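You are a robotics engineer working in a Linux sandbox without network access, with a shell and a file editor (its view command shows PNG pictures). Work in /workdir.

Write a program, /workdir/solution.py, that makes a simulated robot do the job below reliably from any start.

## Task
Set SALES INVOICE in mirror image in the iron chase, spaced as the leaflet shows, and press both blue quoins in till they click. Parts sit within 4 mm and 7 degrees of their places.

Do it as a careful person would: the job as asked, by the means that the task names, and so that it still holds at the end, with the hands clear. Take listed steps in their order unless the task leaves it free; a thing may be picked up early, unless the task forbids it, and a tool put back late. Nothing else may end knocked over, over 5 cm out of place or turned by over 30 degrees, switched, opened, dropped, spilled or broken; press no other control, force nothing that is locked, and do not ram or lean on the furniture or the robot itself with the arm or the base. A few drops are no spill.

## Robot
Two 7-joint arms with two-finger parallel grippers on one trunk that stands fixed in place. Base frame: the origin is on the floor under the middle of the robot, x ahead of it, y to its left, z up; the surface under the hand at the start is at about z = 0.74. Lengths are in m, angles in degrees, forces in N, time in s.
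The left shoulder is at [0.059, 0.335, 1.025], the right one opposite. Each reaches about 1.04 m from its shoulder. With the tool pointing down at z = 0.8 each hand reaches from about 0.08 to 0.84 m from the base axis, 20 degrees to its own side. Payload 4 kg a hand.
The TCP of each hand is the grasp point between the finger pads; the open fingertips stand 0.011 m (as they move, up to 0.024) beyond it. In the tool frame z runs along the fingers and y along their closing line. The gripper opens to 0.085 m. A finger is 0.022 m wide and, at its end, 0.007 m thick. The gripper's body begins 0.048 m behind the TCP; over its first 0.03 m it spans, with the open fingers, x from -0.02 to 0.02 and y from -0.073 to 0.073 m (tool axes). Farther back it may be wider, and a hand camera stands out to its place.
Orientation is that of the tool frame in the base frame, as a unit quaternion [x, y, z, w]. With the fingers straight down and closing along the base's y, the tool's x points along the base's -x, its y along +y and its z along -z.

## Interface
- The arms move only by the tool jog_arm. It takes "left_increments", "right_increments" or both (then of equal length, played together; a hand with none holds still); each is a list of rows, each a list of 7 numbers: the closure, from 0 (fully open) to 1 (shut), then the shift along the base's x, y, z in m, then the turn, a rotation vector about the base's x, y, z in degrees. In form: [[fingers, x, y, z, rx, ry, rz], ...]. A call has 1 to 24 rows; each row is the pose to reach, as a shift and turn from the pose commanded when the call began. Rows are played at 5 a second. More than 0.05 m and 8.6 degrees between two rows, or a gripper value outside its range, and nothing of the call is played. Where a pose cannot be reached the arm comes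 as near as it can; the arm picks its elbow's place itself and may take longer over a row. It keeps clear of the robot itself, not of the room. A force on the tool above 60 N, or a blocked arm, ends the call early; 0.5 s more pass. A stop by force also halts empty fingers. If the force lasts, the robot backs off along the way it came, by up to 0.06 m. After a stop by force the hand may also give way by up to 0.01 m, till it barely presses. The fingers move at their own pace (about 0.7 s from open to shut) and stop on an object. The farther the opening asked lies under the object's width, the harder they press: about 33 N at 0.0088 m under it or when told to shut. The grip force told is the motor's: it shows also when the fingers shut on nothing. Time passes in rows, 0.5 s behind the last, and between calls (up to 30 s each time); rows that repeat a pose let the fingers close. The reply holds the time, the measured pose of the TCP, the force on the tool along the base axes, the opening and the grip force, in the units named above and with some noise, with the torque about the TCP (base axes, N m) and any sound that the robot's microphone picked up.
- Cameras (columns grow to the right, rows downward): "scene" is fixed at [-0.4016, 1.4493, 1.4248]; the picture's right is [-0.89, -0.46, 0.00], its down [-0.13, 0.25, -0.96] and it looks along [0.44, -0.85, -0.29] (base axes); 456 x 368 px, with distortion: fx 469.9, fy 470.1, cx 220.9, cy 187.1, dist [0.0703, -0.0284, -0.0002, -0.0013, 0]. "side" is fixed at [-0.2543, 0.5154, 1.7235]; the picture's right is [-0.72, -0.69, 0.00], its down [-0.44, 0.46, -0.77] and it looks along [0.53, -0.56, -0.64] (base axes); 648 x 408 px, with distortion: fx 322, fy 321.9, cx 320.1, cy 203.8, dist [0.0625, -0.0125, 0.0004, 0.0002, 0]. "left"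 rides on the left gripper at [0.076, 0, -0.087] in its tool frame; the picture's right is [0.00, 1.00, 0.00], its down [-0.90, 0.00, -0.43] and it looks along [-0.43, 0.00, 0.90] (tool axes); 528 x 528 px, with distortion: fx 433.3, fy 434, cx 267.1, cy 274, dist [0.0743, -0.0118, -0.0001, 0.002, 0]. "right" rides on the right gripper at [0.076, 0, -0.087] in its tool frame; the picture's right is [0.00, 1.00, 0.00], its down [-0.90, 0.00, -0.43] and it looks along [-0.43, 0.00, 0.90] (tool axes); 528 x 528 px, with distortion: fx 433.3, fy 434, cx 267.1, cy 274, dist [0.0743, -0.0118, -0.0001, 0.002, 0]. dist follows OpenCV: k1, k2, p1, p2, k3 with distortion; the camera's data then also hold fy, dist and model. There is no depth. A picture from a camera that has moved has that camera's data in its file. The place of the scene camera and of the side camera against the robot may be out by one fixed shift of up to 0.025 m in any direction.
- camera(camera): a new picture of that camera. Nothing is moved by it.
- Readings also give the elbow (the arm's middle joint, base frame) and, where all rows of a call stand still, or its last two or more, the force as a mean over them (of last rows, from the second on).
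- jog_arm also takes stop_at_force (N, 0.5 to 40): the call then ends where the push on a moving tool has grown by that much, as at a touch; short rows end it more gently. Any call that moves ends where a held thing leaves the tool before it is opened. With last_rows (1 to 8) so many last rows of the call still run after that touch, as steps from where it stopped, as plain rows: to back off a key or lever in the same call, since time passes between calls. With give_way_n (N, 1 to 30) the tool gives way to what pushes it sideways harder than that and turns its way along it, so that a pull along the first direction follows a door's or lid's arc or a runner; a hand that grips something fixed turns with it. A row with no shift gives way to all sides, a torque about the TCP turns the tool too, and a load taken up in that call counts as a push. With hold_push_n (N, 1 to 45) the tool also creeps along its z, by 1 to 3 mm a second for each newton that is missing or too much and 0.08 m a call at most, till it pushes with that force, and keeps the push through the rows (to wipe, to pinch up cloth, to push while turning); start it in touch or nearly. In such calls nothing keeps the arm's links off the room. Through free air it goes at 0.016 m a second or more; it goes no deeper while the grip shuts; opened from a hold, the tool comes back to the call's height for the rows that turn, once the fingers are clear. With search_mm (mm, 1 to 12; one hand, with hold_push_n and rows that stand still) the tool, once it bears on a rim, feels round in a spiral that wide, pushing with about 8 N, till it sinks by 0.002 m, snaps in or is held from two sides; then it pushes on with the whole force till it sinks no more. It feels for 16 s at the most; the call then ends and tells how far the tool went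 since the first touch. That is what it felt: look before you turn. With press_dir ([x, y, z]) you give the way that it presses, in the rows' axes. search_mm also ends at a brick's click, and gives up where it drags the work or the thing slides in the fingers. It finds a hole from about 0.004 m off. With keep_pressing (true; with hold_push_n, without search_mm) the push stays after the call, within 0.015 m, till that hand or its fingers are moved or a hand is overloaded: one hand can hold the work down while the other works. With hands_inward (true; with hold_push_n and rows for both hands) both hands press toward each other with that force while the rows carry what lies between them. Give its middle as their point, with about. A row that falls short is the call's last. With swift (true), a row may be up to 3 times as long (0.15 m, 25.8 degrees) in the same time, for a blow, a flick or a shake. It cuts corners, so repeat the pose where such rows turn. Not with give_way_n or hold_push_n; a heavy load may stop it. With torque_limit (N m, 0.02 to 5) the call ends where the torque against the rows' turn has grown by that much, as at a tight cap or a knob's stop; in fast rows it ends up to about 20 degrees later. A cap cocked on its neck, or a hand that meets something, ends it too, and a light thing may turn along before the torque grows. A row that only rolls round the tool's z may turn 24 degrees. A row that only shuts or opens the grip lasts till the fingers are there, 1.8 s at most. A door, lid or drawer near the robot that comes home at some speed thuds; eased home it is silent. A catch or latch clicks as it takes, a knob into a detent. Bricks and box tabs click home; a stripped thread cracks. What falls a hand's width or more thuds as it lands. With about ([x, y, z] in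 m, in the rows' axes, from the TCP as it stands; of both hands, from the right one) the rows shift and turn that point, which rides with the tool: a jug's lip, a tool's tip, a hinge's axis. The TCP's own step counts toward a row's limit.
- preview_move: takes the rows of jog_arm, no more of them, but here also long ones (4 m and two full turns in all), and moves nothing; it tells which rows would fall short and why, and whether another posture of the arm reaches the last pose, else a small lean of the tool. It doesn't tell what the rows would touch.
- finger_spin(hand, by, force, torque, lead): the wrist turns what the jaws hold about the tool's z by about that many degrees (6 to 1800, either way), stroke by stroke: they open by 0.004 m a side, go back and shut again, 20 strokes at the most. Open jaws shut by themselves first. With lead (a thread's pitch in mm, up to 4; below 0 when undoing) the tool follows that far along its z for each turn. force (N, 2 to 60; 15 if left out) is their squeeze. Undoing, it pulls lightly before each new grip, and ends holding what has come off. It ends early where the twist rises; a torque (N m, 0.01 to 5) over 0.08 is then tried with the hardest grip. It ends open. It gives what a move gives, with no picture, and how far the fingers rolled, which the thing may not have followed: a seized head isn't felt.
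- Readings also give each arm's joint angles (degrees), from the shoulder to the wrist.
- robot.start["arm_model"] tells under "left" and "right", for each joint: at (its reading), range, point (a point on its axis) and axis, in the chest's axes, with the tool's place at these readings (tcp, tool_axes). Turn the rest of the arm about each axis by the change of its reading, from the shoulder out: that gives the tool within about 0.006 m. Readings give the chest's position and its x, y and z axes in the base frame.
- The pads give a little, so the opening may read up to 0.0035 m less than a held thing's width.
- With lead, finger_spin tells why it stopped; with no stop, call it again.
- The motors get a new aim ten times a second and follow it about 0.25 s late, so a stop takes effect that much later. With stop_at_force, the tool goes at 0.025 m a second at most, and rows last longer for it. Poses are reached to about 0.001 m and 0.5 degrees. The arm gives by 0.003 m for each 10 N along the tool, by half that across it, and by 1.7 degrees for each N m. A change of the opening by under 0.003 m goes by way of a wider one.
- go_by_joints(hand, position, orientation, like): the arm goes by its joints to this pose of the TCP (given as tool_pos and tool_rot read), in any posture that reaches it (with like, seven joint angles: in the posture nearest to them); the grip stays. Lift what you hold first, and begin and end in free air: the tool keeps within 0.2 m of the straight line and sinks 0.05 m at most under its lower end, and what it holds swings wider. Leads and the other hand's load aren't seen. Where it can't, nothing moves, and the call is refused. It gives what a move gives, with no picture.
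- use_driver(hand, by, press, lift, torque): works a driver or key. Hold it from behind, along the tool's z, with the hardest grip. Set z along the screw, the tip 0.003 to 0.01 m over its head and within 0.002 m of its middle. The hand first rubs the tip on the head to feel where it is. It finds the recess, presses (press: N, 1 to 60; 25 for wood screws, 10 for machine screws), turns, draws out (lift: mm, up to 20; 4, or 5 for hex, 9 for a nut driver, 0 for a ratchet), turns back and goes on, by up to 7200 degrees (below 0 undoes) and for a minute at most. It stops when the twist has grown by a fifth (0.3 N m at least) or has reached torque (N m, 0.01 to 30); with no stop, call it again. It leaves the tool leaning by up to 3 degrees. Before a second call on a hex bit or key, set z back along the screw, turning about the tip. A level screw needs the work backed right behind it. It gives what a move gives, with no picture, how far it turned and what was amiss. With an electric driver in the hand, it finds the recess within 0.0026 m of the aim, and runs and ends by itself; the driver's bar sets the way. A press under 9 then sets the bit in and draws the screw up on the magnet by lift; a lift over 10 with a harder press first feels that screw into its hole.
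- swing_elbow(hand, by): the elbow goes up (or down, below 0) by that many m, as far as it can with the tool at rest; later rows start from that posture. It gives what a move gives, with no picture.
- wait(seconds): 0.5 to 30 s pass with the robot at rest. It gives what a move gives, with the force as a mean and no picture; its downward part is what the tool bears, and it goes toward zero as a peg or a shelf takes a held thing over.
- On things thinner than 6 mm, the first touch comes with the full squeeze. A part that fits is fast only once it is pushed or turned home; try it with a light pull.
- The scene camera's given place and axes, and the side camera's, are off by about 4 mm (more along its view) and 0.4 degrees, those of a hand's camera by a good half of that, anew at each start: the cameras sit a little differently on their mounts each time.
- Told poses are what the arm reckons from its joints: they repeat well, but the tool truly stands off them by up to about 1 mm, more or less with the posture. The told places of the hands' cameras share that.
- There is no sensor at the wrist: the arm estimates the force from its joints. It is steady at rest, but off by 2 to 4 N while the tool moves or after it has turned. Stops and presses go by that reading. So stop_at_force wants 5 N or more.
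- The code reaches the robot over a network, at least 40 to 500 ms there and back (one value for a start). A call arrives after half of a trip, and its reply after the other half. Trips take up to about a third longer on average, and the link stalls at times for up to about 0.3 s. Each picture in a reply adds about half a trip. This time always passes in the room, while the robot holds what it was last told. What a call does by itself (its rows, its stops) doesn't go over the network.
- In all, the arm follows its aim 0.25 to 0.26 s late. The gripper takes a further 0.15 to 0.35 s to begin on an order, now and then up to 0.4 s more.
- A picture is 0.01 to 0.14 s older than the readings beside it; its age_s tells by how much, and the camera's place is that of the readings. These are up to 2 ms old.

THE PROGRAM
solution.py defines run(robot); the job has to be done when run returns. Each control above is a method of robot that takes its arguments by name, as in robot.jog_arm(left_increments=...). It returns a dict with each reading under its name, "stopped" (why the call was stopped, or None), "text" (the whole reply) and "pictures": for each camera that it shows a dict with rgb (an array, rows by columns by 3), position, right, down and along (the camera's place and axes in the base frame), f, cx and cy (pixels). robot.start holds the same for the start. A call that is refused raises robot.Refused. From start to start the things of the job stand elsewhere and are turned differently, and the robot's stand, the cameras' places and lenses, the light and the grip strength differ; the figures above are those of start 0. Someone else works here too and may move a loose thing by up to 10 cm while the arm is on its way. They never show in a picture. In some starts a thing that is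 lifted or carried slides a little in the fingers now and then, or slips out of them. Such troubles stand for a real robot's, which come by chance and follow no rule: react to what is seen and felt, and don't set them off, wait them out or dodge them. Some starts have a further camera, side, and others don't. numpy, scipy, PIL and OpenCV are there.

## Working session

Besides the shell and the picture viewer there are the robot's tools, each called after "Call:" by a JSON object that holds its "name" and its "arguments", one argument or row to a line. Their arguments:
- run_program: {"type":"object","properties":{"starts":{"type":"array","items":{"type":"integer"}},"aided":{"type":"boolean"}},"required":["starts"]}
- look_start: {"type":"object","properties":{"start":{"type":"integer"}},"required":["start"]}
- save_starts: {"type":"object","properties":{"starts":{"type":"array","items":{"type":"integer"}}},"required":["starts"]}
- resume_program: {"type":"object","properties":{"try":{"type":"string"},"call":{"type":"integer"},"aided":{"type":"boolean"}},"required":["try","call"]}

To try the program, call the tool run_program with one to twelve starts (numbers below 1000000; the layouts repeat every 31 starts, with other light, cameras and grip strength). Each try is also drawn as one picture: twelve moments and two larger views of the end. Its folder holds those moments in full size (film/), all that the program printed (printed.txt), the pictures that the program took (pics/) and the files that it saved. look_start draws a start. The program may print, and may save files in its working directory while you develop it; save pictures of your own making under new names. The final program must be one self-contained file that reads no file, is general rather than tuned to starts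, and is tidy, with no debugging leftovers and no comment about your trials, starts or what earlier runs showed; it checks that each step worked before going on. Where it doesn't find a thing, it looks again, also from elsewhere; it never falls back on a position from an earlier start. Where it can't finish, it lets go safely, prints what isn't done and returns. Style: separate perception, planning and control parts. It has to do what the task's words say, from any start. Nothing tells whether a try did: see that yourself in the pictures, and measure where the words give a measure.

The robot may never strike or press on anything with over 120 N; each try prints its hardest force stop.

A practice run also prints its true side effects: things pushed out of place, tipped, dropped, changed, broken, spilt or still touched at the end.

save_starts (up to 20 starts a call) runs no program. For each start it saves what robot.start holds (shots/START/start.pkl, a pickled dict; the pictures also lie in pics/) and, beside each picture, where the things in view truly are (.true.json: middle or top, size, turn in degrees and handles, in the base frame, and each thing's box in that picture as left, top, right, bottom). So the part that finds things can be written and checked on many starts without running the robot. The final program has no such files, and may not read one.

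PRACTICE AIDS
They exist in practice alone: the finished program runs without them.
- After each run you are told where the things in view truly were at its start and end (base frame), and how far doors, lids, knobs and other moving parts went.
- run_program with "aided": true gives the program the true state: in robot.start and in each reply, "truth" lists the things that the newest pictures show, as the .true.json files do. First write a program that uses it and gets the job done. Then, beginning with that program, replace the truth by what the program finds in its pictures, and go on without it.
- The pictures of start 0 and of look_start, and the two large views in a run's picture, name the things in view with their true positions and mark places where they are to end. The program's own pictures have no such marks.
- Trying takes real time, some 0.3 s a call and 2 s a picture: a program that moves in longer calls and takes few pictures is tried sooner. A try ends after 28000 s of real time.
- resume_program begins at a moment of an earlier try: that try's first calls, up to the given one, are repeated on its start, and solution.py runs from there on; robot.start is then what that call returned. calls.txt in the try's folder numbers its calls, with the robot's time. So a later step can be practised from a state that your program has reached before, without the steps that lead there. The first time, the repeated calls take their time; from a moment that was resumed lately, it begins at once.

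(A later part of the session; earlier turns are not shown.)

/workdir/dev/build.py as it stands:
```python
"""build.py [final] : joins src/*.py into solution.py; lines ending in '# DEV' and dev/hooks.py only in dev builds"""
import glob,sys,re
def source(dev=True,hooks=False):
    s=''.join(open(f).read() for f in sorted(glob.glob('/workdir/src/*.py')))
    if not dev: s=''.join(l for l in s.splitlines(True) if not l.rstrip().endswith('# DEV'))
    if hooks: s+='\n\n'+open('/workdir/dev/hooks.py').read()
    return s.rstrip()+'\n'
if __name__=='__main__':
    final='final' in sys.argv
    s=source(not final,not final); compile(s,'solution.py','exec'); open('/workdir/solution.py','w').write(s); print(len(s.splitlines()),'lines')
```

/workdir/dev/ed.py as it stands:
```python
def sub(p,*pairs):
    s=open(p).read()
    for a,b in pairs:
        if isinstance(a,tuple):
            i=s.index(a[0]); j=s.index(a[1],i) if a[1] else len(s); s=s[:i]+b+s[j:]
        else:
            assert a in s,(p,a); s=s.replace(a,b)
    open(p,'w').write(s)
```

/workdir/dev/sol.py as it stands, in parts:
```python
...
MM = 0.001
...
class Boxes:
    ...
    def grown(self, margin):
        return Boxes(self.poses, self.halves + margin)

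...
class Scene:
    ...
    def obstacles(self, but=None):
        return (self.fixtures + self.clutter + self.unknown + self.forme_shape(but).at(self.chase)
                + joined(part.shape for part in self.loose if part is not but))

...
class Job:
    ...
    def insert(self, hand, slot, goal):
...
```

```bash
    for cost, index, pitch, roll, offset, depth, room in sorted(options):
        (middle, _, width, height), slope = frames[index], np.sin(np.radians(pitch))
        depth += width / 2 * np.sin(np.radians(abs(roll))) - 0.004 * abs(slope)
        tool = (middle @ frame((offset + PAD_HALF_WIDTH * slope, 0, depth - height / 2)) @ turn(X, roll)
                @ turn(Y, pitch) @ frame(-fingertip_reach(width) * Z))
        yield Grasp(tool, width, width + 2 * room, cost, roll != 0)


def turning_grasps(part):
    """Slanting ways to take a part by its middle, with which it can be given a quarter turn; best first."""
    options = [Grasp(middle @ turn(Y, sign * pitch) @ frame((depth - fingertip_reach(width)) * Z), width,
                     width + 0.012, abs(pitch - 45) / 10 + (0.004 - depth) / 0.003)
               for middle, _, width, _ in grasp_frames(part) for sign in (1, -1) for pitch in (35, 45, 55)
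               for depth in (0.004, 0.002, 0, -0.002, -0.004, -0.006)]
    return sorted(options, key=lambda grasp: grasp.cost)


@dataclass
class Transfer:
    """One hand takes a part with a grasp and brings it to a goal: in the chase, or on the table for a new grip."""
    hand: "Hand"
    part: Part
    grasp: Grasp
    goal: np.ndarray
    final: bool


def goal_costs(goals, grip):
    """For goals (pairs of a part's pose and a cost): the poses, the tool's poses and the whole costs; best first."""
    poses = np.reshape([pose for pose, _ in goals], (-1, 4, 4))
    tools = poses @ inv(grip)
    leans = angle_between(tools[:, :3, 2], -Z)
    costs = lean_cost(leans) + [cost for _, cost in goals]
    return [(poses[i], tools[i], costs[i]) for i in np.argsort(costs) if leans[i] < 57]


def plan_transfer(hands, scene, part, grasps, goals, final=False, limit=np.inf):
    """The cheapest way to bring the part to one of the goals, or None."""
    around = scene.obstacles(but=part)
    at_goal, floor = (scene.leaflet, CHASE_FLOOR_Z) if final else (around, TABLE_Z)
    best = None
    for grasp in grasps:
        if grasp.cost >= limit:
            break
        able = [hand for hand in hands if reaches(hand, grasp.tool)]
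        for hand in able if able and has_room(grasp.tool, grasp.opening, around) else ():
            way = 2 * distance(hand.pose, hover_over(grasp.tool)) + norm(rotation_between(hand.pose, grasp.tool)) / 180
            fetching = grasp.cost + way + (way > 0.04)
            for goal, tool, cost in goal_costs(goals, inv(grasp.tool) @ part.pose):
                if fetching + cost >= limit:
                    break
                if reaches(hand, tool, floor) and has_room(tool, grasp.opening, at_goal, floor):
                    best, limit = Transfer(hand, part, grasp, goal, final), fetching + cost
    return best


def table_goals(scene, part, attitude):
    """Free spots before the chase where the part can lie with the same side up as in the attitude, best so turned."""
    around, kind = scene.obstacles(but=part), part.kind
    spots = sorted(itertools.product(np.arange(0.34, 0.56, 0.02), np.arange(-0.39, 0.31, 0.03)),
                   key=lambda spot: norm(np.subtract(spot, (0.47, 0))))
    height, goals = TABLE_Z + kind.bounds.at(attitude).extents()[0, 2], []
    for yaw in (0, 45, -45, 90, -90, 135, -135, 180):
        axes = turn(Z, yaw) @ frame(axes=attitude[:3, :3])
        poses = (frame((*spot, height)) @ axes for spot in spots)
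        free = (pose for pose in poses if kind.bounds.at(pose).gap(around) > 0.028)
        cost = min(norm(rotation_between(axes @ symmetry, attitude)) for symmetry in kind.symmetries) / 30
        goals += [(pose, cost + rank / 2) for rank, pose in enumerate(itertools.islice(free, 0, 20, 4))]
    return goals


def plan_setting(hands, scene, part, slot):
    """The next transfer that gets the part toward the slot: straight there, or to a handier pose on the table."""
    place = scene.chase @ slot.pose
    if not part.stands_on(TABLE_Z):
        return plan_righting(hands, scene, part, place)
    direct = [(place @ symmetry, 0) for symmetry in part.kind.symmetries]
    handy = part.pose[0, 3] < scene.chase[0, 3] - 0.15
    return (plan_transfer(hands, scene, part, top_grasps(part), direct, True, limit=30 if handy else 16)
            or plan_transfer(hands, scene, part, top_grasps(part, True), table_goals(scene, part, place)))


def plan_righting(hands, scene, part, place):
    """A transfer that lays a fallen part on a free spot of the table, if possible a quarter turn nearer to upright."""
    turns_left = np.array([0, 1, 1, 1, 1, 2] if part.kind.size[1] < 0.07 else [0, 1, 1, 2, 2, 2])
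    ups = RESTING[:, 2, :3]
    now = np.argmax(ups @ part.pose[2, :3])
    better = RESTING[(turns_left < turns_left[now]) & (abs(ups @ ups[now]) < 0.5)]
    if ups[now] @ part.pose[2, :3] > 0.999 and len(better):
        goals = [goal for attitude in better for goal in table_goals(scene, part, place @ attitude)]
        if plan := plan_transfer(hands, scene, part, turning_grasps(part), goals):
            return plan
    return plan_transfer(hands, scene, part, top_grasps(part, True), table_goals(scene, part, place @ RESTING[now]))


def plan_putting_down(hand, scene):
    """A pose on a free spot of the table for what the hand holds, or None."""
    load, around = hand.load, scene.obstacles()
    attitude = scene.chase @ RESTING[np.argmax(RESTING[:, 2, :3] @ (hand.pose @ load.pose)[2, :3])]
    return next((goal for goal, tool, _ in goal_costs(table_goals(scene, load, attitude), load.pose)
                 if reaches(hand, tool) and has_room(tool, hand.opening + 0.012, around)), None)


@dataclass
class Insertion:
    """Tool poses at which a held part is lowered and to which it is slid, and the ways it is then pressed."""
    lowered: np.ndarray
    near: np.ndarray
    presses: list


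def plan_insertion(scene, slot, goal, grip, width):
    """The part goes down beside its neighbours till the fingertips are just above them, and is slid up to them.

    It is pressed against those that it overlaps in height; from any others it keeps a little distance.
    """
    goal, ways, body = inv(scene.chase) @ goal, np.diag(slot.inward)[:2], slot.kind.body
    solids, tool = CHASE_SHAPE + scene.forme_shape(), goal @ inv(grip)
    packed = CHASE_SHAPE + joined(other.kind.body.at(other.pose) for other in scene.forme)
    asides = [-MM * np.array(steps) @ ways for steps in sorted(itertools.product(range(3, 13), repeat=2), key=sum)]
    aside = max(asides, key=lambda by: body.at(shifted(goal, by + 0.008 * Z)).gap(solids, enough=3 * MM))
    hand = hand_boxes(width + 0.004) + finger_boxes(width - 0.004)
    sweep = hand.at(shifted(tool, aside)) + hand.at(shifted(tool, 0.002 * slot.inward))
    height = next((h for h in np.arange(1, 25, 0.25) * MM if sweep.at(frame(h * Z)).gap(solids) > 1.4 * MM), 0.025)
    probe = body.grown(-2 * MM).at(shifted(goal, height * Z))
    presses = [scene.chase[:3, :3] @ way for way in ways if probe.at(frame(0.005 * way)).gap(packed) < 0]
    dev("aside", aside / MM, "height", round(height / MM, 1), len(presses))  # DEV
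    return Insertion(scene.chase @ shifted(tool, height * Z + aside),
                     scene.chase @ shifted(tool, height * Z - 1.6 * MM * slot.inward), presses)


def plan_view(hands, scene, point, earlier=(), backs=(0.09, 0.15)):
    """A hand and a tool pose from which its camera sees the point, from another side than in the earlier views."""
    around, options = scene.obstacles() + TABLE_TOP, []
    for hand, yaw, tip, nod, back in itertools.product(hands, range(0, 360, 30), (0, 15, 30), (0, 20), backs):
        outward = unit((point - hand.reach.shoulder) * (1, 1, 0))
        tool = tool_pose(point, yaw, tip * np.cross(outward, Z)) @ turn(Y, -nod) @ frame(-back * Z)
        sight = unit((tool @ CAMERA_MOUNT)[:3, 3] - point)
        novelty = min([55] + [angle_between(sight, unit(view.origin - point)) for view in earlier])
        options.append(((tip + nod) / 15 + 20 * abs(back - backs[0]) + 3 * distance(hand.pose, tool)
                        + abs(wrapped(yaw - heading(hand.pose))) / 120 + max(angle_between(sight, Z) - 35, 0) / 4
                        - novelty / 6, hand, tool))
    return next(((hand, tool) for _, hand, tool in sorted(options, key=lambda option: option[0])
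                 if hand.reach.allows(tool) and hand_boxes(TRAVEL_OPENING).at(tool).gap(around) > 0.01), None)


def plan_touch(hands, scene, part, points):
    """A hand and a tool pose, as upright as may be, with the shut fingertips on a point of a set part's top."""
    around, pose = scene.obstacles(but=part), scene.chase @ part.pose
    for tip, point, yaw in itertools.product(range(0, 36, 5), transform(pose, points), (90, -90, 0, 180)):
        for hand in sorted(hands, key=lambda hand: distance(hand.pose, pose)):
            outward = unit((point - hand.reach.shoulder) * (1, 1, 0))
            tool = tool_pose(point, yaw + signed_angle(X, pose[:3, 0], Z), tip * np.cross(outward, Z))
            tool = tool @ frame(-fingertip_reach(0) * Z)
            tool = shifted(tool, (point[2] - finger_boxes(0).at(tool).corners()[..., 2].min()) * Z)
            if reaches(hand, tool) and has_room(tool, 0, around):
                return hand, tool
    return None


'''))
E
cat > src/f_control.py <<'E'
# ======================================================================================================
# Control
# ======================================================================================================

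class Setback(Exception):
    """A step didn't work; it may be tried again."""


class Lost(Setback):
    """A part isn't where it should be; it is probably near the point."""

    def __init__(self, why, kind, point):
        super().__init__(f"the {kind.name} {why}")
        self.kind, self.point = kind, point


class Hand:
    """One arm with its gripper and camera. `load` is the part that it holds, in the tool frame."""
    MOST_ROWS = 24

    def __init__(self, robot, name):
        self.robot, self.name = robot, name
        self.reach, self.reply = Reach(robot.start, name), robot.start
        self.closure, self.load, self.held_width = 0.0, None, 0.0
        self.camera = self.view = self.told_at_view = None

    @property
    def told_pose(self):
        axes = Rotation.from_quat(self.reply[self.name + "_tool_rot"]).as_matrix()
        return frame(self.reply[self.name + "_tool_pos"], axes)

    @property
    def pose(self):
        """The tool's pose, in the same reckoning as the last view."""
        return self.view.tool @ inv(self.told_at_view) @ self.told_pose if self.view else self.told_pose

    @property
    def opening(self):
        return self.reply[self.name + "_opening"]

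    def picture(self):
        return self.robot.camera(camera=self.name)["pictures"][self.name]

    def look(self):
        self.view, self.told_at_view = View(self.picture(), self.camera, self.opening), self.told_pose
        return self.view

    def rows(self, path, opening=None):
        if opening is not None:
            self.closure = float(np.clip(1 - opening / FULL_OPENING, 0, 1))
        now = self.pose
        return {self.name + "_increments": [[self.closure, *map(float, pose[:3, 3] - now[:3, 3]),
                                             *map(float, rotation_between(now, pose))] for pose in path]}

    def follow(self, path, opening=None, **options):
        """Move through the poses, with these options of jog_arm. True if the end was reached."""
        while path:
            path = glide(self.pose, path[0], step=0.048) + path[1:]
            start, stretch, path = self.pose, path[:self.MOST_ROWS], path[self.MOST_ROWS:]
            dev("follow", self, stretch)  # DEV
            self.reply = self.robot.jog_arm(**self.rows(stretch, opening), **options)
            if self.load and (self.opening < self.held_width - 0.007 or "left the tool" in str(self.reply["stopped"])):
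                load, self.load = self.load, None
                behind = min(0.05, distance(start, self.pose)) * unit((start - self.pose)[:3, 3])
                self.set_opening(TRAVEL_OPENING)
                raise Lost("slipped out of the fingers", load.kind, (self.pose @ load.pose)[:3, 3] + behind)
            if self.reply["stopped"] or distance(self.pose, stretch[-1]) > 0.01:
                return False
        return True

    def go(self, pose, step=0.04, **how):
        return self.follow(glide(self.pose, pose, step), **how)

    def shift(self, by, step=0.02, **how):
        return self.go(shifted(self.pose, by), step, **how)

    def set_opening(self, opening):
        self.follow([self.pose] * 3, opening)

    def descend(self, pose, height, force, opening=None):
        """Come straight down onto the pose from this height above it. Returns how far above it the tool was stopped."""
        above = shifted(pose, height * Z)
        arrived = self.follow(glide(self.pose, above) + glide(above, pose, 0.005), opening, stop_at_force=force)
        dev("descend", self, pose, arrived)  # DEV
        return 0 if arrived else max(distance(self.pose, pose), 0.1 * MM)

    def take(self, part, grasp):
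        """Grip the part and lift it."""
        if self.descend(grasp.tool, 0.035, 8, grasp.opening) < 1.5 * MM:
            self.set_opening(grasp.width - 0.012)
            dev("grip", self, grasp)  # DEV
            if -0.004 < self.opening - grasp.width < (0.008 if grasp.askew else 0.0014):
                self.load, self.held_width = Part(part.kind, inv(grasp.tool) @ part.pose), grasp.width
                self.shift(HOVER * Z)
                return
            self.set_opening(max(grasp.opening, self.opening + 0.004))
        self.shift(HOVER * Z)
        raise Lost("was not between the fingers", part.kind, part.pose[:3, 3])

    def press_against(self, ways):
        """Press the held part sideways onto its neighbours, and ease off, so that the arm doesn't spring when it lets go."""
        aim = shifted(self.pose, 2.2 * MM * sum(ways))
        self.go(aim, MM)
        pressed, lag = self.pose, (aim - self.pose)[:3, 3]
        self.shift(-sum(way * (max(way @ lag, 0) + 0.9 * MM) for way in ways), MM)
        dev("pressed", lag / MM, "eased", (self.pose - pressed)[:3, 3] / MM)  # DEV

    def let_go(self, room):
        """Open the fingers by this much, and wider only once they are above the part."""
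        self.load = None
        self.set_opening(self.opening + room)
        self.shift(0.015 * Z)
        self.shift(0.035 * Z, step=0.01, opening=max(TRAVEL_OPENING, self.opening))

    def drag(self, tool, by):
        """Put the shut fingertips on a part at this tool pose, and draw it along under a light push."""
        self.go(shifted(tool, 0.012 * Z), 0.008, opening=0)
        self.go(shifted(tool, -0.002 * Z), 0.002, stop_at_force=5)
        self.follow([self.pose] * 4 + glide(self.pose, shifted(self.pose, by), 0.002), hold_push_n=7,
                    press_dir=[0, 0, -1])
        dev("drag", self, tool, by)  # DEV
        self.shift(0.006 * Z - 1.5 * MM * unit(by), 0.002)
        self.shift(HOVER * Z)

    def push_knob(self, tool, force):
        """Push down with the shut fingertips from this tool pose. True if a click was heard."""
        self.go(shifted(tool, 0.008 * Z), 0.008, opening=0)
        self.go(shifted(tool, -(0.005 + 0.0003 * force) * Z), 0.002, stop_at_force=force)
        dev("press", self, tool)  # DEV
        heard = self.reply["text"]
        self.shift(HOVER * Z)
        return any(sound in heard + self.reply["text"] for sound in ("snap", "click"))


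def move_together(hands, poses):
    """Move both open hands straight to their poses at once, high above the table."""
    count = max(len(glide(hand.pose, pose)) for hand, pose in zip(hands, poses))
    while count > 0:
        rows = {}
        for hand, pose in zip(hands, poses):
            path = glide(hand.pose, pose, count=count) + [pose]
            rows.update(hand.rows(path[:min(count + 1, Hand.MOST_ROWS)], FULL_OPENING))
        reply = hands[0].robot.jog_arm(**rows)
        for hand in hands:
            hand.reply = reply
        count -= Hand.MOST_ROWS


E
cat > src/g_job.py <<'E'
# ======================================================================================================
# The job
# ======================================================================================================

class Job:
    MOST_TRIES = 12
    FOUND = 0.8              # score from which a search has found its part

    def __init__(self, robot):
        self.hands = [Hand(robot, name) for name in ("left", "right")]
        self.scene, self.slots = Scene(), leaflet_layout()
        self.unchecked, self.locked = set(), set()           # slots
        self.tries = Counter()

    def do(self):
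        while self.scene.chase is None:
            self.survey()
        for hand in self.hands:
            self.travel(*plan_view([hand], self.scene, transform(self.scene.chase, CHASE_MIDDLE)))
            self.scene.register(hand.look(), trust=1)
        while step := self.next_step():
            action, slot = step
            self.tries[step] += 1
            if self.tries[step] > self.MOST_TRIES:
                raise Setback(f"too many tries with the {slot.kind.name}")
            self.attempt(action, slot)

    def next_step(self):
        """What to do next, and for which slot; None when all is done."""
        scene = self.scene
        empty = [slot for slot in self.slots if slot not in scene.forme]
        in_the_way = [part.kind for part in scene.loose if scene.near_chase(part.pose[:3, 3], 0.03)]
        askew = [slot for slot in self.slots if slot in scene.forme and self.tries[self.nudge, slot] < 3
                 and not self.locked and np.any(np.greater(slot.misfit(scene.forme[slot].pose), (3.2 * MM, 5)))]
        steps = ([(self.set, slot) for slot in empty if slot.kind in in_the_way]
                 + [(self.check, slot) for slot in self.slots[::-1] if slot in self.unchecked]
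                 + [(self.nudge, slot) for slot in askew]
                 + [(self.set, slot) for slot in empty]
                 + [(self.lock, slot) for slot in self.slots if slot.kind in QUOINS and slot not in self.locked])
        return steps[0] if steps else None

    def attempt(self, action, *arguments):
        try:
            action(*arguments)
        except Setback as setback:
            print("Setback:", setback)
            if isinstance(setback, Lost):
                self.attempt(self.recover, setback.kind, setback.point)
            for hand in self.hands:
                if hand.load and action != self.put_down:
                    self.attempt(self.put_down, hand)

    def finish(self):
        """Set down whatever is still held, take the hands away, and tell what isn't done."""
        for hand in self.hands:
            if hand.load:
                hand.load = None
                hand.shift(-0.2 * Z, 0.005, stop_at_force=6)
                hand.let_go(0.006)
            if self.scene.chase is not None:
                self.attempt(self.move, hand, rest_pose(hand.reach))
        for slot in self.slots:
            part = self.scene.forme.get(slot)
            if part is None or slot in self.unchecked or np.any(np.greater(slot.misfit(part.pose), (4 * MM, 7))):
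                print(f"Not done: the {slot.kind.name} is not in its place.")
            elif slot.kind in QUOINS and slot not in self.locked:
                print(f"Not done: the {slot.kind.name} has not clicked.")

    # ---- moving about

    def travel(self, hand, pose):
        for other in self.hands:
            if other is not hand and distance(other.pose, rest_pose(other.reach)) > 0.05:
                self.move(other, rest_pose(other.reach))
        self.move(hand, pose)

    def move(self, hand, pose):
        moving = hand_boxes(hand.opening) + hand.load.shape if hand.load else hand_boxes(TRAVEL_OPENING)
        path = route(hand.reach, hand.pose, pose, moving, self.scene.obstacles())
        if path is None or not hand.follow(path + [pose], None if hand.load else TRAVEL_OPENING):
            hand.shift(0.04 * Z + 0.03 * unit((hand.reach.shoulder - hand.pose[:3, 3]) * (1, 1, 0)))
            raise Setback("the hand didn't get through" if path else "there is no clear way")

    # ---- looking

    def survey(self):
        """Look over the whole table, each time from other places."""
        number = self.tries[self.survey] = self.tries[self.survey] + 1
        if number > 6:
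            raise Setback("looking over the table again doesn't help")
        if self.scene.chase is not None:
            for hand in self.hands:
                self.move(hand, rest_pose(hand.reach))
        shift = np.array([(0, 0, 0), (-0.02, 0.05, -0.02), (-0.04, -0.05, 0)][(number - 1) % 3])
        pictures = {hand: [] for hand in self.hands}
        for poses in zip(*(survey_stations(hand.reach, shift) for hand in self.hands)):
            move_together(self.hands, poses)
            for hand in self.hands:
                pictures[hand].append(hand.picture())
        for hand in self.hands:
            hand.camera = hand.camera or Camera(pictures[hand])
        self.scene.survey([View(shot, hand.camera, FULL_OPENING) for hand in self.hands for shot in pictures[hand]])

    def look_at(self, point, earlier=(), **how):
        plan = plan_view(self.hands, self.scene, point, earlier, **how)
        if plan is None:
            raise Setback("a place can't be looked at")
        self.travel(*plan)
        view = plan[0].look()
        if self.scene.near_chase(point, 0.05):
            self.scene.register(view)
        return view

    def find(self, kind):
        """The loose parts of this kind. If none is known, look at doubtful things, then over the whole table."""
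        scene = self.scene

        def found():
            return [part for part in scene.loose if part.kind is kind]

        for again in (False, True):
            if again and not found():
                self.survey()
            surplus = (Counter(part.kind for part in scene.loose)
                       - Counter(slot.kind for slot in self.slots if slot not in scene.forme))
            for pose in [part.pose for part in scene.loose if surplus[part.kind]] + list(scene.unknown.poses):
                if not found() and plan_view(self.hands, scene, pose[:3, 3]):
                    view = self.look_at(pose[:3, 3])
                    scene.update(view, afresh_at=pose[:3, 3])
                    if again and not found() and scene.search([view], kind, pose[:3, 3], 0.03).certainty > self.FOUND:
                        self.recover(kind, pose[:3, 3])
        if not found():
            raise Lost("was not found on the table", kind, transform(scene.chase, CHASE_MIDDLE))
        return found()

    def recover(self, kind, point):
        """Look from several sides for a part that has gone astray near the point, and note how it lies."""
        scene, point = self.scene, np.array([*point[:2], TABLE_Z + 0.02])
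        if scene.near_chase(point, 0.05):
            self.unchecked |= set(scene.forme)
        views = []
        for _ in range(3):
            views.append(self.look_at(point, views, backs=(0.2, 0.15, 0.1)))
            part = scene.search(views[-1:], kind, point, 0.13)
            if part.certainty > self.FOUND:
                break
        for _ in range(2):
            views.append(self.look_at(part.pose[:3, 3], views[-2:]))
            part = scene.search(views[-3:], kind, part.pose[:3, 3], 0.08)
        if part.certainty < self.FOUND:
            raise Setback(f"the {kind.name} is not to be seen there")
        slot = next(slot for slot in self.slots if slot not in scene.forme)
        pose = inv(scene.chase) @ part.pose
        if slot.kind is kind and part.stands_on(CHASE_FLOOR_Z) and np.all(np.less(slot.misfit(pose), (0.014, 30))):
            scene.forme[slot] = Part(kind, pose)
        else:
            scene.add(part)

    def check(self, slot):
        """Look whether a set part stands in the chase, and at the same time as many others as are in sight."""
        scene, views = self.scene, []
        point = (scene.chase @ slot.pose)[:3, 3]
        while slot in self.unchecked and len(views) < 3:
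            views.append(self.look_at((point + transform(scene.chase, CHASE_MIDDLE)) / 2, views))
            self.unchecked -= scene.remeasure(views[-1], [other for other in self.slots if other in self.unchecked])
        if slot in self.unchecked:
            self.unchecked.remove(slot)
            del scene.forme[slot]
            raise Lost("doesn't stand in its place", slot.kind, point)

    # ---- setting

    def approach(self, slot):
        """Bring a hand over a part for this slot and have a close look at it. Returns the planned transfer."""
        scene, part = self.scene, None
        for _ in range(5):
            plans = [plan_setting(self.hands, scene, one, slot) for one in ([part] if part else self.find(slot.kind))]
            if not any(plans):
                raise Setback(f"there is no way to grip the {slot.kind.name}")
            plan = min(filter(None, plans), key=lambda plan: (plan.part.stands_on(TABLE_Z), not plan.final,
                                                              plan.grasp.cost - 5 * plan.part.certainty))
            above = hover_over(plan.grasp.tool)
            if part and distance(plan.hand.pose, above) < 0.012 and norm(rotation_between(plan.hand.pose, above)) < 10:
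                return plan
            self.travel(plan.hand, above)
            if not scene.is_charted(plan.part):
                return plan
            scene.update(plan.hand.look(), afresh_at=plan.part.pose[:3, 3])
            part = next((one for one in scene.loose
                         if one.kind is slot.kind and distance(one.pose, plan.part.pose) < 0.02), None)
            if all(distance(one.pose, plan.part.pose) > 0.02 for one in scene.loose):
                raise Lost("is no longer where it was", slot.kind, plan.part.pose[:3, 3])
        raise Setback(f"the {slot.kind.name} doesn't stay in sight")

    def set(self, slot):
        """Bring a part into the slot, or a step nearer to that."""
        plan = self.approach(slot)
        dev("plan", slot, plan)  # DEV
        self.scene.remove(plan.part)
        plan.hand.take(plan.part, plan.grasp)
        if plan.final:
            self.insert(plan.hand, slot, plan.goal)
        else:
            self.put_down(plan.hand, plan.goal)

    def put_down(self, hand, goal=None):
        goal = plan_putting_down(hand, self.scene) if goal is None else goal
        if goal is None:
            raise Setback("there is no free spot on the table")
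        self.move(hand, hover_over(goal @ inv(hand.load.pose)))
        load = measured_in_hand(hand.look(), hand.load)
        dev("held", hand, load)  # DEV
        if load.certainty > Scene.SURE:
            hand.load = load
        hand.descend(shifted(goal @ inv(hand.load.pose), 0.5 * MM * Z), 0.03, 6)
        hand.let_go(0.012)
        self.scene.add(Part(load.kind, goal))

    def insert(self, hand, slot, goal):
        scene, quoin = self.scene, slot.kind in QUOINS
        for _ in range(2):
            self.move(hand, hover_over(goal @ inv(hand.load.pose), CHASE_FLOOR_Z))
            view = hand.look()
            load = measured_in_hand(view, hand.load)
            dev("held", hand, load)  # DEV
            if load.certainty < Scene.SURE:
                continue
            hand.load = load
            scene.register(view, load.shape.at(view.tool).grown(MM))
            insertion = plan_insertion(scene, slot, goal, load.pose, hand.held_width)
            short = hand.descend(insertion.lowered, (hand.pose - insertion.lowered)[2, 3] - 0.008, 12 if quoin else 7)
            if short < 3 * MM:
                break
            hand.shift(0.02 * Z)
        else:
            self.unchecked |= set(scene.forme)
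            raise Setback(f"the {slot.kind.name} didn't go down into the chase")
        if not quoin:
            if short:
                hand.shift(1.5 * MM * Z)
            hand.go(shifted(insertion.near, bool(short) * (hand.pose - insertion.near)[2, 3] * Z), 0.002, stop_at_force=15)
            hand.press_against(insertion.presses)
        hand.let_go(0.0032)
        scene.forme[slot] = Part(slot.kind, inv(scene.chase) @ goal)
        scene.register(hand.look())
        self.unchecked |= {slot}
        self.unchecked -= scene.remeasure(hand.view, [other for other in scene.forme if other is slot
                                                      or other.misfit(scene.forme[other].pose)[0] > MM])
        dev("set", hand.view, scene, slot)  # DEV

    def nudge(self, slot):
        """Draw a part that stands a little off its place up to its neighbours."""
        scene, part = self.scene, self.scene.forme[slot]
        plan = plan_touch(self.hands, scene, part, [slot.kind.size[2] / 2 * Z])
        if plan is None:
            raise Setback(f"there is no way to touch the {slot.kind.name}")
        hand, tool = plan
        self.travel(hand, hover_over(tool))
        scene.register(hand.look())
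        hand.drag(tool, scene.chase[:3, :3] @ ((slot.pose - part.pose)[:3, 3] + 2 * MM * slot.inward))
        part.pose = min((slot.pose @ symmetry for symmetry in slot.kind.symmetries), key=lambda pose: norm(pose - part.pose))
        self.unchecked.add(slot)

    def lock(self, slot):
        """Press the quoin's knob till it clicks."""
        scene = self.scene
        plan = plan_touch(self.hands, scene, scene.forme[slot], [slot.kind.size[2] / 2 * Z])
        if plan is None:
            raise Setback(f"there is no way to press the {slot.kind.name}")
        hand, tool = plan
        self.travel(hand, hover_over(tool))
        scene.register(hand.look())
        clicked = hand.push_knob(tool, min(10 + 5 * self.tries[self.lock, slot], 30))
        self.unchecked |= set(scene.forme)
        if not clicked:
            raise Setback(f"the {slot.kind.name} didn't click")
        self.locked.add(slot)


def run(robot):
    job = Job(robot)
    dev("job", job)  # DEV
    try:
        job.do()
    except (Setback, robot.Refused) as trouble:
        print("Giving up:", trouble)
    job.finish()
E
python - <<'E'
import sys; sys.path.insert(0,'/workdir/dev')
from ed import sub
sub('/workdir/dev/hooks.py',
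(('    elif tag == "grip":','    else:\n        say("  ", tag'),'''    elif tag == "grip":
        say("   grip d", round((a[0].opening - a[1].width) / MM, 1))
    elif tag == "held":
        hand, load = a
        g0, g1, view = hand.load.pose, load.pose, hand.view
        say("   held", n, np.r_[(g1 - g0)[:3, 3] / MM, rotation_between(g0, g1)[1]].round(1), round(load.certainty, 2))
        LOG["events"].append((tag, n, load.kind.name, g0, g1))
        _draw(view, [(load.kind.outline, view.tool @ g1, load.kind.shape, (0, 255, 0))], "held")
    elif tag == "register":
        scene, seen, share, vis = a
        say("   chase", n, _err(scene.chase, seen)[[0, 1, 2, 5]], round(share, 2), round(vis, 2))
    elif tag == "descend":
        hand, pose, ok = a
        say("   down", n, ok, ((hand.pose - pose)[:3, 3] / MM).round(1), np.round(hand.reply[hand.name + "_joint angles"]).astype(int))
    elif tag == "measured":
        view, scene, slot, found, others = a
        i, m = LOG["job"].slots.index(slot), colour_match(view, found, others)
        pose = inv(scene.chase) @ found.pose
        say("   meas", n, i, slot.kind.name[-6:], ((pose - slot.pose)[:2, 3] / MM).round(1), round(slot.misfit(pose)[1], 1), round(found.certainty, 2), m and round(m, 2))
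        LOG["events"].append((tag, n, i, view.tool, found.pose, found.certainty, m))
    elif tag == "set":
        view, scene, slot = a
        _draw(view, [(CHASE_OUTLINE, scene.chase, CHASE_SHAPE, (0, 255, 255))] + [(p.kind.outline, scene.chase @ p.pose, p.kind.shape, (0, 255, 0)) for p in scene.forme.values()], "set")
    elif tag == "search":
        views, p, near, radius, fixtures, parts = a
        for v in views:
            v.n = getattr(v, "n", n)
        say("   search", n, p.kind.name, len(views), (p.pose[:3, 3] / MM).round(1), p.pose[2, :3].round(2).tolist(), round(p.certainty, 2))
        LOG["events"].append((tag, n, [(v.n, v.tool) for v in views], p.kind.name, near, radius, (fixtures.poses, fixtures.halves), [(q.kind.name, q.pose) for q in parts], p.pose, p.certainty))
        _draw(views[-1], [(p.kind.outline, p.pose, p.kind.shape, (0, 255, 0))], "search")
    elif tag == "press":
        say("   press", n, ((a[0].pose - a[1])[:3, 3] / MM).round(1), a[0].reply[a[0].name + "_ft_force"], "lean", lean(a[1]).round())
    elif tag == "drag":
        say("   drag", n, ((a[0].pose - a[1])[:3, 3] / MM).round(1), "by", a[2] / MM, a[0].reply[a[0].name + "_ft_force"], "lean", lean(a[1]).round())
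    elif tag == "follow":
        _mischief(*a)
'''),
("class Spy:","""MISCHIEF = 0
_rng = np.random.default_rng()
def _mischief(hand, stretch):
    pass
class Spy:"""),
("[-600:]","[-500:]"))
E
python dev/build.py; cat > dev/t3.py <<'E'
from lib import *
# offline survey + planning from the first pictures of a run
class R: pass
for name in sys.argv[1:]:
    r=Run(name); N=[k for k,c in enumerate(r.L['calls'],1) if c[0]=='camera'][:12]
    for c in r.cams.values(): c.offset=np.zeros(3)
    s=Scene(); t=time.time(); s.survey([r.view(n) for n in N]); print(name,'survey',round(time.time()-t,1),len(s.loose),len(s.unknown))
    rb=R(); rb.start=pickle.load(open(f'/workdir/shots/{int(name.split("start")[1])%31}/start.pkl','rb')); H=[Hand(rb,h) for h in('left','right')]; SL=leaflet_layout()
    for p in s.loose:
        t=time.time(); q=plan_setting(H,s,p,next(x for x in SL if x.kind is p.kind)); t=time.time()-t
        if not q or not q.final or t>1: print('  ',p.kind.name,(p.pose[:2,3]/MM).round(),round(t,1),q and (q.hand.name,q.final,round(q.grasp.cost,1),q.grasp.askew))
    if name==sys.argv[1]:
      for k in (LETTERS['I'],LETTERS['N'],SPACER,STICK,RULE,LONG_QUOIN,SHORT_QUOIN):
        for f in (1,3,5):
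            p=Part(k,table_goals(s,Part(k,np.eye(4)),turn(Z,20)@RESTING[f])[0][0]); out=[]; t=time.time()
            p.pose=max((p.pose@y for y in k.symmetries),key=lambda q:q[2,2])
            for _ in range(4):
                if p.stands_on(TABLE_Z): break
                q=plan_setting(H,s,p,next(x for x in SL if x.kind is k))
                if not q: out.append(None); break
                g=inv(q.grasp.tool)@p.pose
                ok=route(q.hand.reach,hover_over(q.grasp.tool),hover_over(q.goal@inv(g)),hand_boxes(q.grasp.width)+k.solid.at(g),s.obstacles()) is not None
                p=Part(k,q.goal); out.append((q.goal[2,:3].round().astype(int).tolist(),ok))
            print(k.name,f,out,round(time.time()-t,1))
      s.forme={x:Part(x.kind,x.pose) for x in SL}
      print([ (lambda q:q and round(norm(lean(q[1]))))(plan_touch(H,s,p,[p.kind.size[2]/2*Z])) for p in s.forme.values()])
E
ls shots; cd dev; python t3.py 009_start12 009_start0
```

```text
1727 lines
0
1
10
11
12
13
14
15
16
17
18
19
2
3
4
5
6
7
8
9
009_start12 survey 6.2 19 1
letter I 1 [([0, 0, 1], True)] 0.3
letter I 3 [([0, 0, 1], True)] 0.3
letter I 5 [([0, 1, 0], True), ([0, 0, 1], True)] 0.8
letter N 1 [([0, 0, 1], True)] 0.3
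letter N 3 [([0, 0, 1], True)] 0.4
letter N 5 [([1, 0, 0], True), ([0, 0, 1], True)] 0.9
lead spacer 1 [([0, 0, 1], True)] 0.4
lead spacer 3 [([0, 0, 1], True)] 0.3
lead spacer 5 [] 0.0
long spacing stick 1 [([0, 0, 1], True)] 0.5
long spacing stick 3 [([0, 1, 0], True), ([0, 0, 1], True)] 0.9
long spacing stick 5 [] 0.0
brass rule 1 [([0, 0, 1], True)] 0.5
brass rule 3 [([0, -1, 0], True), ([0, 0, 1], True)] 0.7
brass rule 5 [([0, -1, 0], True), ([0, 0, 1], True)] 0.7
long quoin 1 [([0, 0, 1], True)] 0.5
long quoin 3 [([0, -1, 0], True), ([0, 0, 1], True)] 0.6
long quoin 5 [([0, -1, 0], True), ([0, 0, 1], True)] 0.7
short quoin 1 [([0, 0, 1], True)] 0.5
short quoin 3 [([0, 0, 1], True)] 0.3
short quoin 5 [([0, -1, 0], True), ([0, 0, 1], True)] 0.9
[None, 10, 10, 5, 5, 5, 5, 5, None, 0, 0, None, 0, 0, 0, 20, 5, 5, 0, 0]
009_start0 survey 6.1 20 0
   long spacing stick [ 873. -364.] 0.8 ('right', False, np.float64(11.8), True)
```

```bash
cd /workdir; python - <<'E'
import sys; sys.path.insert(0,'dev')
from ed import sub
sub('src/e_planning.py',("around, pose = scene.obstacles(but=part), scene.chase","around, pose = scene.obstacles(but=part).grown(-MM), scene.chase"))
E
python dev/build.py; wc -l src/*
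```

```text
1727 lines
  159 src/a_geometry.py
  178 src/b_catalogue.py
  403 src/c_perception.py
  145 src/d_scene.py
  309 src/e_planning.py
  148 src/f_control.py
  287 src/g_job.py
 1629 total
```

Call:
{"name": "run_program", "arguments": {
  "starts": [0,1,2,12],
  "aided": true
}}

```text
start 0: the program ran to its end; ended at 1014 s after 496 calls; force stops 0; side effects: none; picture: runs/010_start0/film.png
truly, at the start (base frame, m): letter s block middle [0.459, -0.003, 0.752], turned -19.0 degrees; letter a block middle [0.563, 0.29, 0.752], turned 67.0 degrees; letter l block middle [0.64, 0.314, 0.752], turned -2.0 degrees; letter e block middle [0.434, 0.31, 0.752], turned -89.0 degrees; letter s block middle [0.481, 0.063, 0.752], turned 85.0 degrees; letter i block middle [0.748, 0.103, 0.752], turned 5.0 degrees; letter n block middle [0.47, 0.394, 0.752], turned -142.0 degrees; letter v block middle [0.594, 0.18, 0.752], turned 108.0 degrees; letter o block middle [0.815, 0.388, 0.752], turned 128.0 degrees; letter i block middle [0.765, -0.07, 0.752], turned 41.0 degrees; letter c block middle [0.89, 0.279, 0.752], turned 30.0 degrees; letter e block middle [0.489, 0.127, 0.752], turned 42.0 degrees; lead spacer middle [0.651, -0.324, 0.749], turned -33.0 degrees; lead spacer middle [0.78, -0.411, 0.749], turned 145.0 degrees; long spacing stick middle [0.545, -0.536, 0.749], turned 45.0 degrees; long spacing stick middle [0.875, -0.364, 0.749], turned 69.0 degrees
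truly, at the end (base frame, m): letter s block middle [0.682, -0.017, 0.764], turned -90.0 degrees; letter a block middle [0.682, -0.08, 0.764], turned -90.0 degrees; letter l block middle [0.682, -0.057, 0.764], turned -90.0 degrees; letter e block middle [0.635, 0.003, 0.764], turned -90.0 degrees; letter s block middle [0.682, -0.105, 0.764], turned -90.0 degrees; letter i block middle [0.635, -0.037, 0.764], turned 90.0 degrees; letter n block middle [0.635, -0.107, 0.764], turned -90.0 degrees; letter v block middle [0.635, -0.08, 0.764], turned -90.0 degrees; letter o block middle [0.635, -0.055, 0.764], turned 90.0 degrees; letter i block middle [0.635, -0.128, 0.764], turned 90.0 degrees; letter c block middle [0.635, -0.019, 0.764], turned -90.0 degrees; letter e block middle [0.682, -0.038, 0.764], turned -90.0 degrees; lead spacer middle [0.682, -0.125, 0.761], turned 90.0 degrees; lead spacer middle [0.682, 0.003, 0.761], turned 90.0 degrees; long spacing stick middle [0.707, -0.062, 0.761], turned -90.0 degrees; long spacing stick middle [0.609, -0.062, 0.761], turned -90.0 degrees
Setback: the letter C doesn't stand in its place 
cpu 49 set 20 locked 2

start 1: the program ran to its end; ended at 763 s after 382 calls; force stops 0; side effects: none; picture: runs/010_start1/film.png
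truly, at the start (base frame, m): letter s block middle [0.436, 0.021, 0.752], turned -98.0 degrees; letter a block middle [0.569, 0.383, 0.752], turned -171.0 degrees; letter l block middle [0.745, 0.108, 0.752], turned -99.0 degrees; letter e block middle [0.523, -0.018, 0.752], turned 153.0 degrees; letter s block middle [0.526, 0.103, 0.752], turned 176.0 degrees; letter i block middle [0.705, 0.265, 0.752], turned -62.0 degrees; letter n block middle [0.614, 0.158, 0.752], turned -132.0 degrees; letter v block middle [0.673, 0.129, 0.752], turned 63.0 degrees; letter o block middle [0.631, 0.298, 0.752], turned 88.0 degrees; letter i block middle [0.392, 0.063, 0.752], turned -180.0 degrees; letter c block middle [0.493, 0.209, 0.752], turned -178.0 degrees; letter e block middle [0.378, 0.303, 0.752], turned -164.0 degrees; lead spacer middle [0.553, -0.282, 0.749], turned -162.0 degrees; lead spacer middle [0.509, -0.379, 0.749], turned -18.0 degrees; long spacing stick middle [0.724, -0.521, 0.749], turned 87.0 degrees; long spacing stick middle [0.745, -0.318, 0.749], turned -104.0 degrees
truly, at the end (base frame, m): letter s block middle [0.682, -0.105, 0.764], turned -90.0 degrees; letter a block middle [0.682, -0.08, 0.764], turned -90.0 degrees; letter l block middle [0.682, -0.057, 0.764], turned -90.0 degrees; letter e block middle [0.682, -0.038, 0.764], turned -90.0 degrees; letter s block middle [0.682, -0.017, 0.764], turned -90.0 degrees; letter i block middle [0.635, -0.037, 0.764], turned -90.0 degrees; letter n block middle [0.635, -0.107, 0.764], turned -90.0 degrees; letter v block middle [0.635, -0.08, 0.764], turned -90.0 degrees; letter o block middle [0.635, -0.055, 0.764], turned -90.0 degrees; letter i block middle [0.635, -0.129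, 0.764], turned 90.0 degrees; letter c block middle [0.634, -0.019, 0.764], turned -90.0 degrees; letter e block middle [0.635, 0.003, 0.764], turned -90.0 degrees; lead spacer middle [0.682, 0.003, 0.761], turned 90.0 degrees; lead spacer middle [0.682, -0.126, 0.761], turned 90.0 degrees; long spacing stick middle [0.608, -0.062, 0.761], turned -90.0 degrees; long spacing stick middle [0.707, -0.062, 0.761], turned 90.0 degrees
Setback: the brass rule slipped out of the fingers 
cpu 41 set 20 locked 2

start 2: the program ran to its end; ended at 768 s after 403 calls; force stops 0; side effects: none; picture: runs/010_start2/film.png
truly, at the start (base frame, m): letter s block middle [0.769, 0.314, 0.752], turned -140.0 degrees; letter a block middle [0.535, 0.169, 0.752], turned -136.0 degrees; letter l block middle [0.707, 0.204, 0.752], turned -47.0 degrees; letter e block middle [0.452, 0.014, 0.752], turned -122.0 degrees; letter s block middle [0.594, 0.048, 0.752], turned 113.0 degrees; letter i block middle [0.429, -0.092, 0.752], turned -46.0 degrees; letter n block middle [0.569, 0.107, 0.752], turned 70.0 degrees; letter v block middle [0.642, 0.178, 0.752], turned -97.0 degrees; letter o block middle [0.337, -0.111, 0.752], turned 11.0 degrees; letter i block middle [0.754, 0.081, 0.752], turned 115.0 degrees; letter c block middle [0.652, 0.005, 0.752], turned 45.0 degrees; letter e block middle [0.783, -0.15, 0.752], turned -147.0 degrees; lead spacer middle [0.444, -0.259, 0.749], turned -149.0 degrees; lead spacer middle [0.493, -0.171, 0.749], turned -148.0 degrees; long spacing stick middle [0.53, -0.639, 0.749], turned 148.0 degrees; long spacing stick middle [0.419, -0.407, 0.749], turned 144.0 degrees
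truly, at the end (base frame, m): letter s block middle [0.682, -0.204, 0.764], turned -90.0 degrees; letter a block middle [0.682, -0.18, 0.764], turned -90.0 degrees; letter l block middle [0.682, -0.157, 0.764], turned -90.0 degrees; letter e block middle [0.682, -0.138, 0.764], turned -90.0 degrees; letter s block middle [0.682, -0.117, 0.764], turned -90.0 degrees; letter i block middle [0.635, -0.136, 0.764], turned 90.0 degrees; letter n block middle [0.635, -0.207, 0.764], turned -90.0 degrees; letter v block middle [0.635, -0.18, 0.764], turned -90.0 degrees; letter o block middle [0.635, -0.155, 0.764], turned 90.0 degrees; letter i block middle [0.635, -0.228, 0.764], turned 90.0 degrees; letter c block middle [0.635, -0.118, 0.764], turned -90.0 degrees; letter e block middle [0.635, -0.097, 0.764], turned -90.0 degrees; lead spacer middle [0.682, -0.096, 0.761], turned 90.0 degrees; lead spacer middle [0.682, -0.225, 0.761], turned 90.0 degrees; long spacing stick middle [0.707, -0.161, 0.761], turned 90.0 degrees; long spacing stick middle [0.609, -0.161, 0.761], turned 90.0 degrees
 
cpu 35 set 20 locked 2

start 12: the program ran to its end; ended at 1020 s after 479 calls; force stops 0; side effects: none; picture: runs/010_start12/film.png
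truly, at the start (base frame, m): letter s block middle [0.579, 0.177, 0.752], turned 23.0 degrees; letter a block middle [0.634, 0.319, 0.752], turned 128.0 degrees; letter l block middle [0.88, 0.231, 0.752], turned 46.0 degrees; letter e block middle [0.563, 0.069, 0.752], turned 94.0 degrees; letter s block middle [0.43, 0.015, 0.752], turned 169.0 degrees; letter n block middle [0.815, -0.101, 0.752], turned 85.0 degrees; letter v block middle [0.713, 0.213, 0.752], turned 176.0 degrees; letter o block middle [0.465, 0.155, 0.752], turned 142.0 degrees; letter i block middle [0.499, -0.076, 0.752], turned -145.0 degrees; letter c block middle [0.674, 0.114, 0.752], turned 9.0 degrees; letter e block middle [0.55, 0.01, 0.752], turned 167.0 degrees; lead spacer middle [0.797, -0.401, 0.749], turned 13.0 degrees; long spacing stick middle [0.71, -0.543, 0.749], turned 171.0 degrees; long spacing stick middle [0.454, -0.259, 0.749], turned -140.0 degrees; brass rule middle [0.711, -0.322, 0.752], turned -165.0 degrees; red side stick middle [0.667, -0.478, 0.749], turned -90.0 degrees
truly, at the end (base frame, m): letter s block middle [0.732, -0.017, 0.764], turned -90.0 degrees; letter a block middle [0.732, -0.08, 0.764], turned -90.0 degrees; letter l block middle [0.732, -0.057, 0.764], turned -90.0 degrees; letter e block middle [0.732, -0.038, 0.764], turned -90.0 degrees; letter s block middle [0.732, -0.104, 0.764], turned -90.0 degrees; letter i block middle [0.685, -0.128, 0.764], turned -90.0 degrees; letter n block middle [0.685, -0.107, 0.764], turned -90.0 degrees; letter v block middle [0.685, -0.08, 0.764], turned -90.0 degrees; letter o block middle [0.685, -0.055, 0.764], turned 90.0 degrees; letter i block middle [0.685, -0.037, 0.764], turned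 -90.0 degrees; letter c block middle [0.685, -0.019, 0.764], turned -90.0 degrees; letter e block middle [0.685, 0.003, 0.764], turned -90.0 degrees; lead spacer middle [0.732, -0.126, 0.761], turned -90.0 degrees; long spacing stick middle [0.757, -0.062, 0.761], turned -90.0 degrees; long spacing stick middle [0.659, -0.062, 0.761], turned 90.0 degrees; brass rule middle [0.708, -0.062, 0.764], turned 90.0 degrees
Setback: the short quoin didn't go down into the chase
Setback: the red side stick doesn't stand in its place 
cpu 57 set 20 locked 2
```

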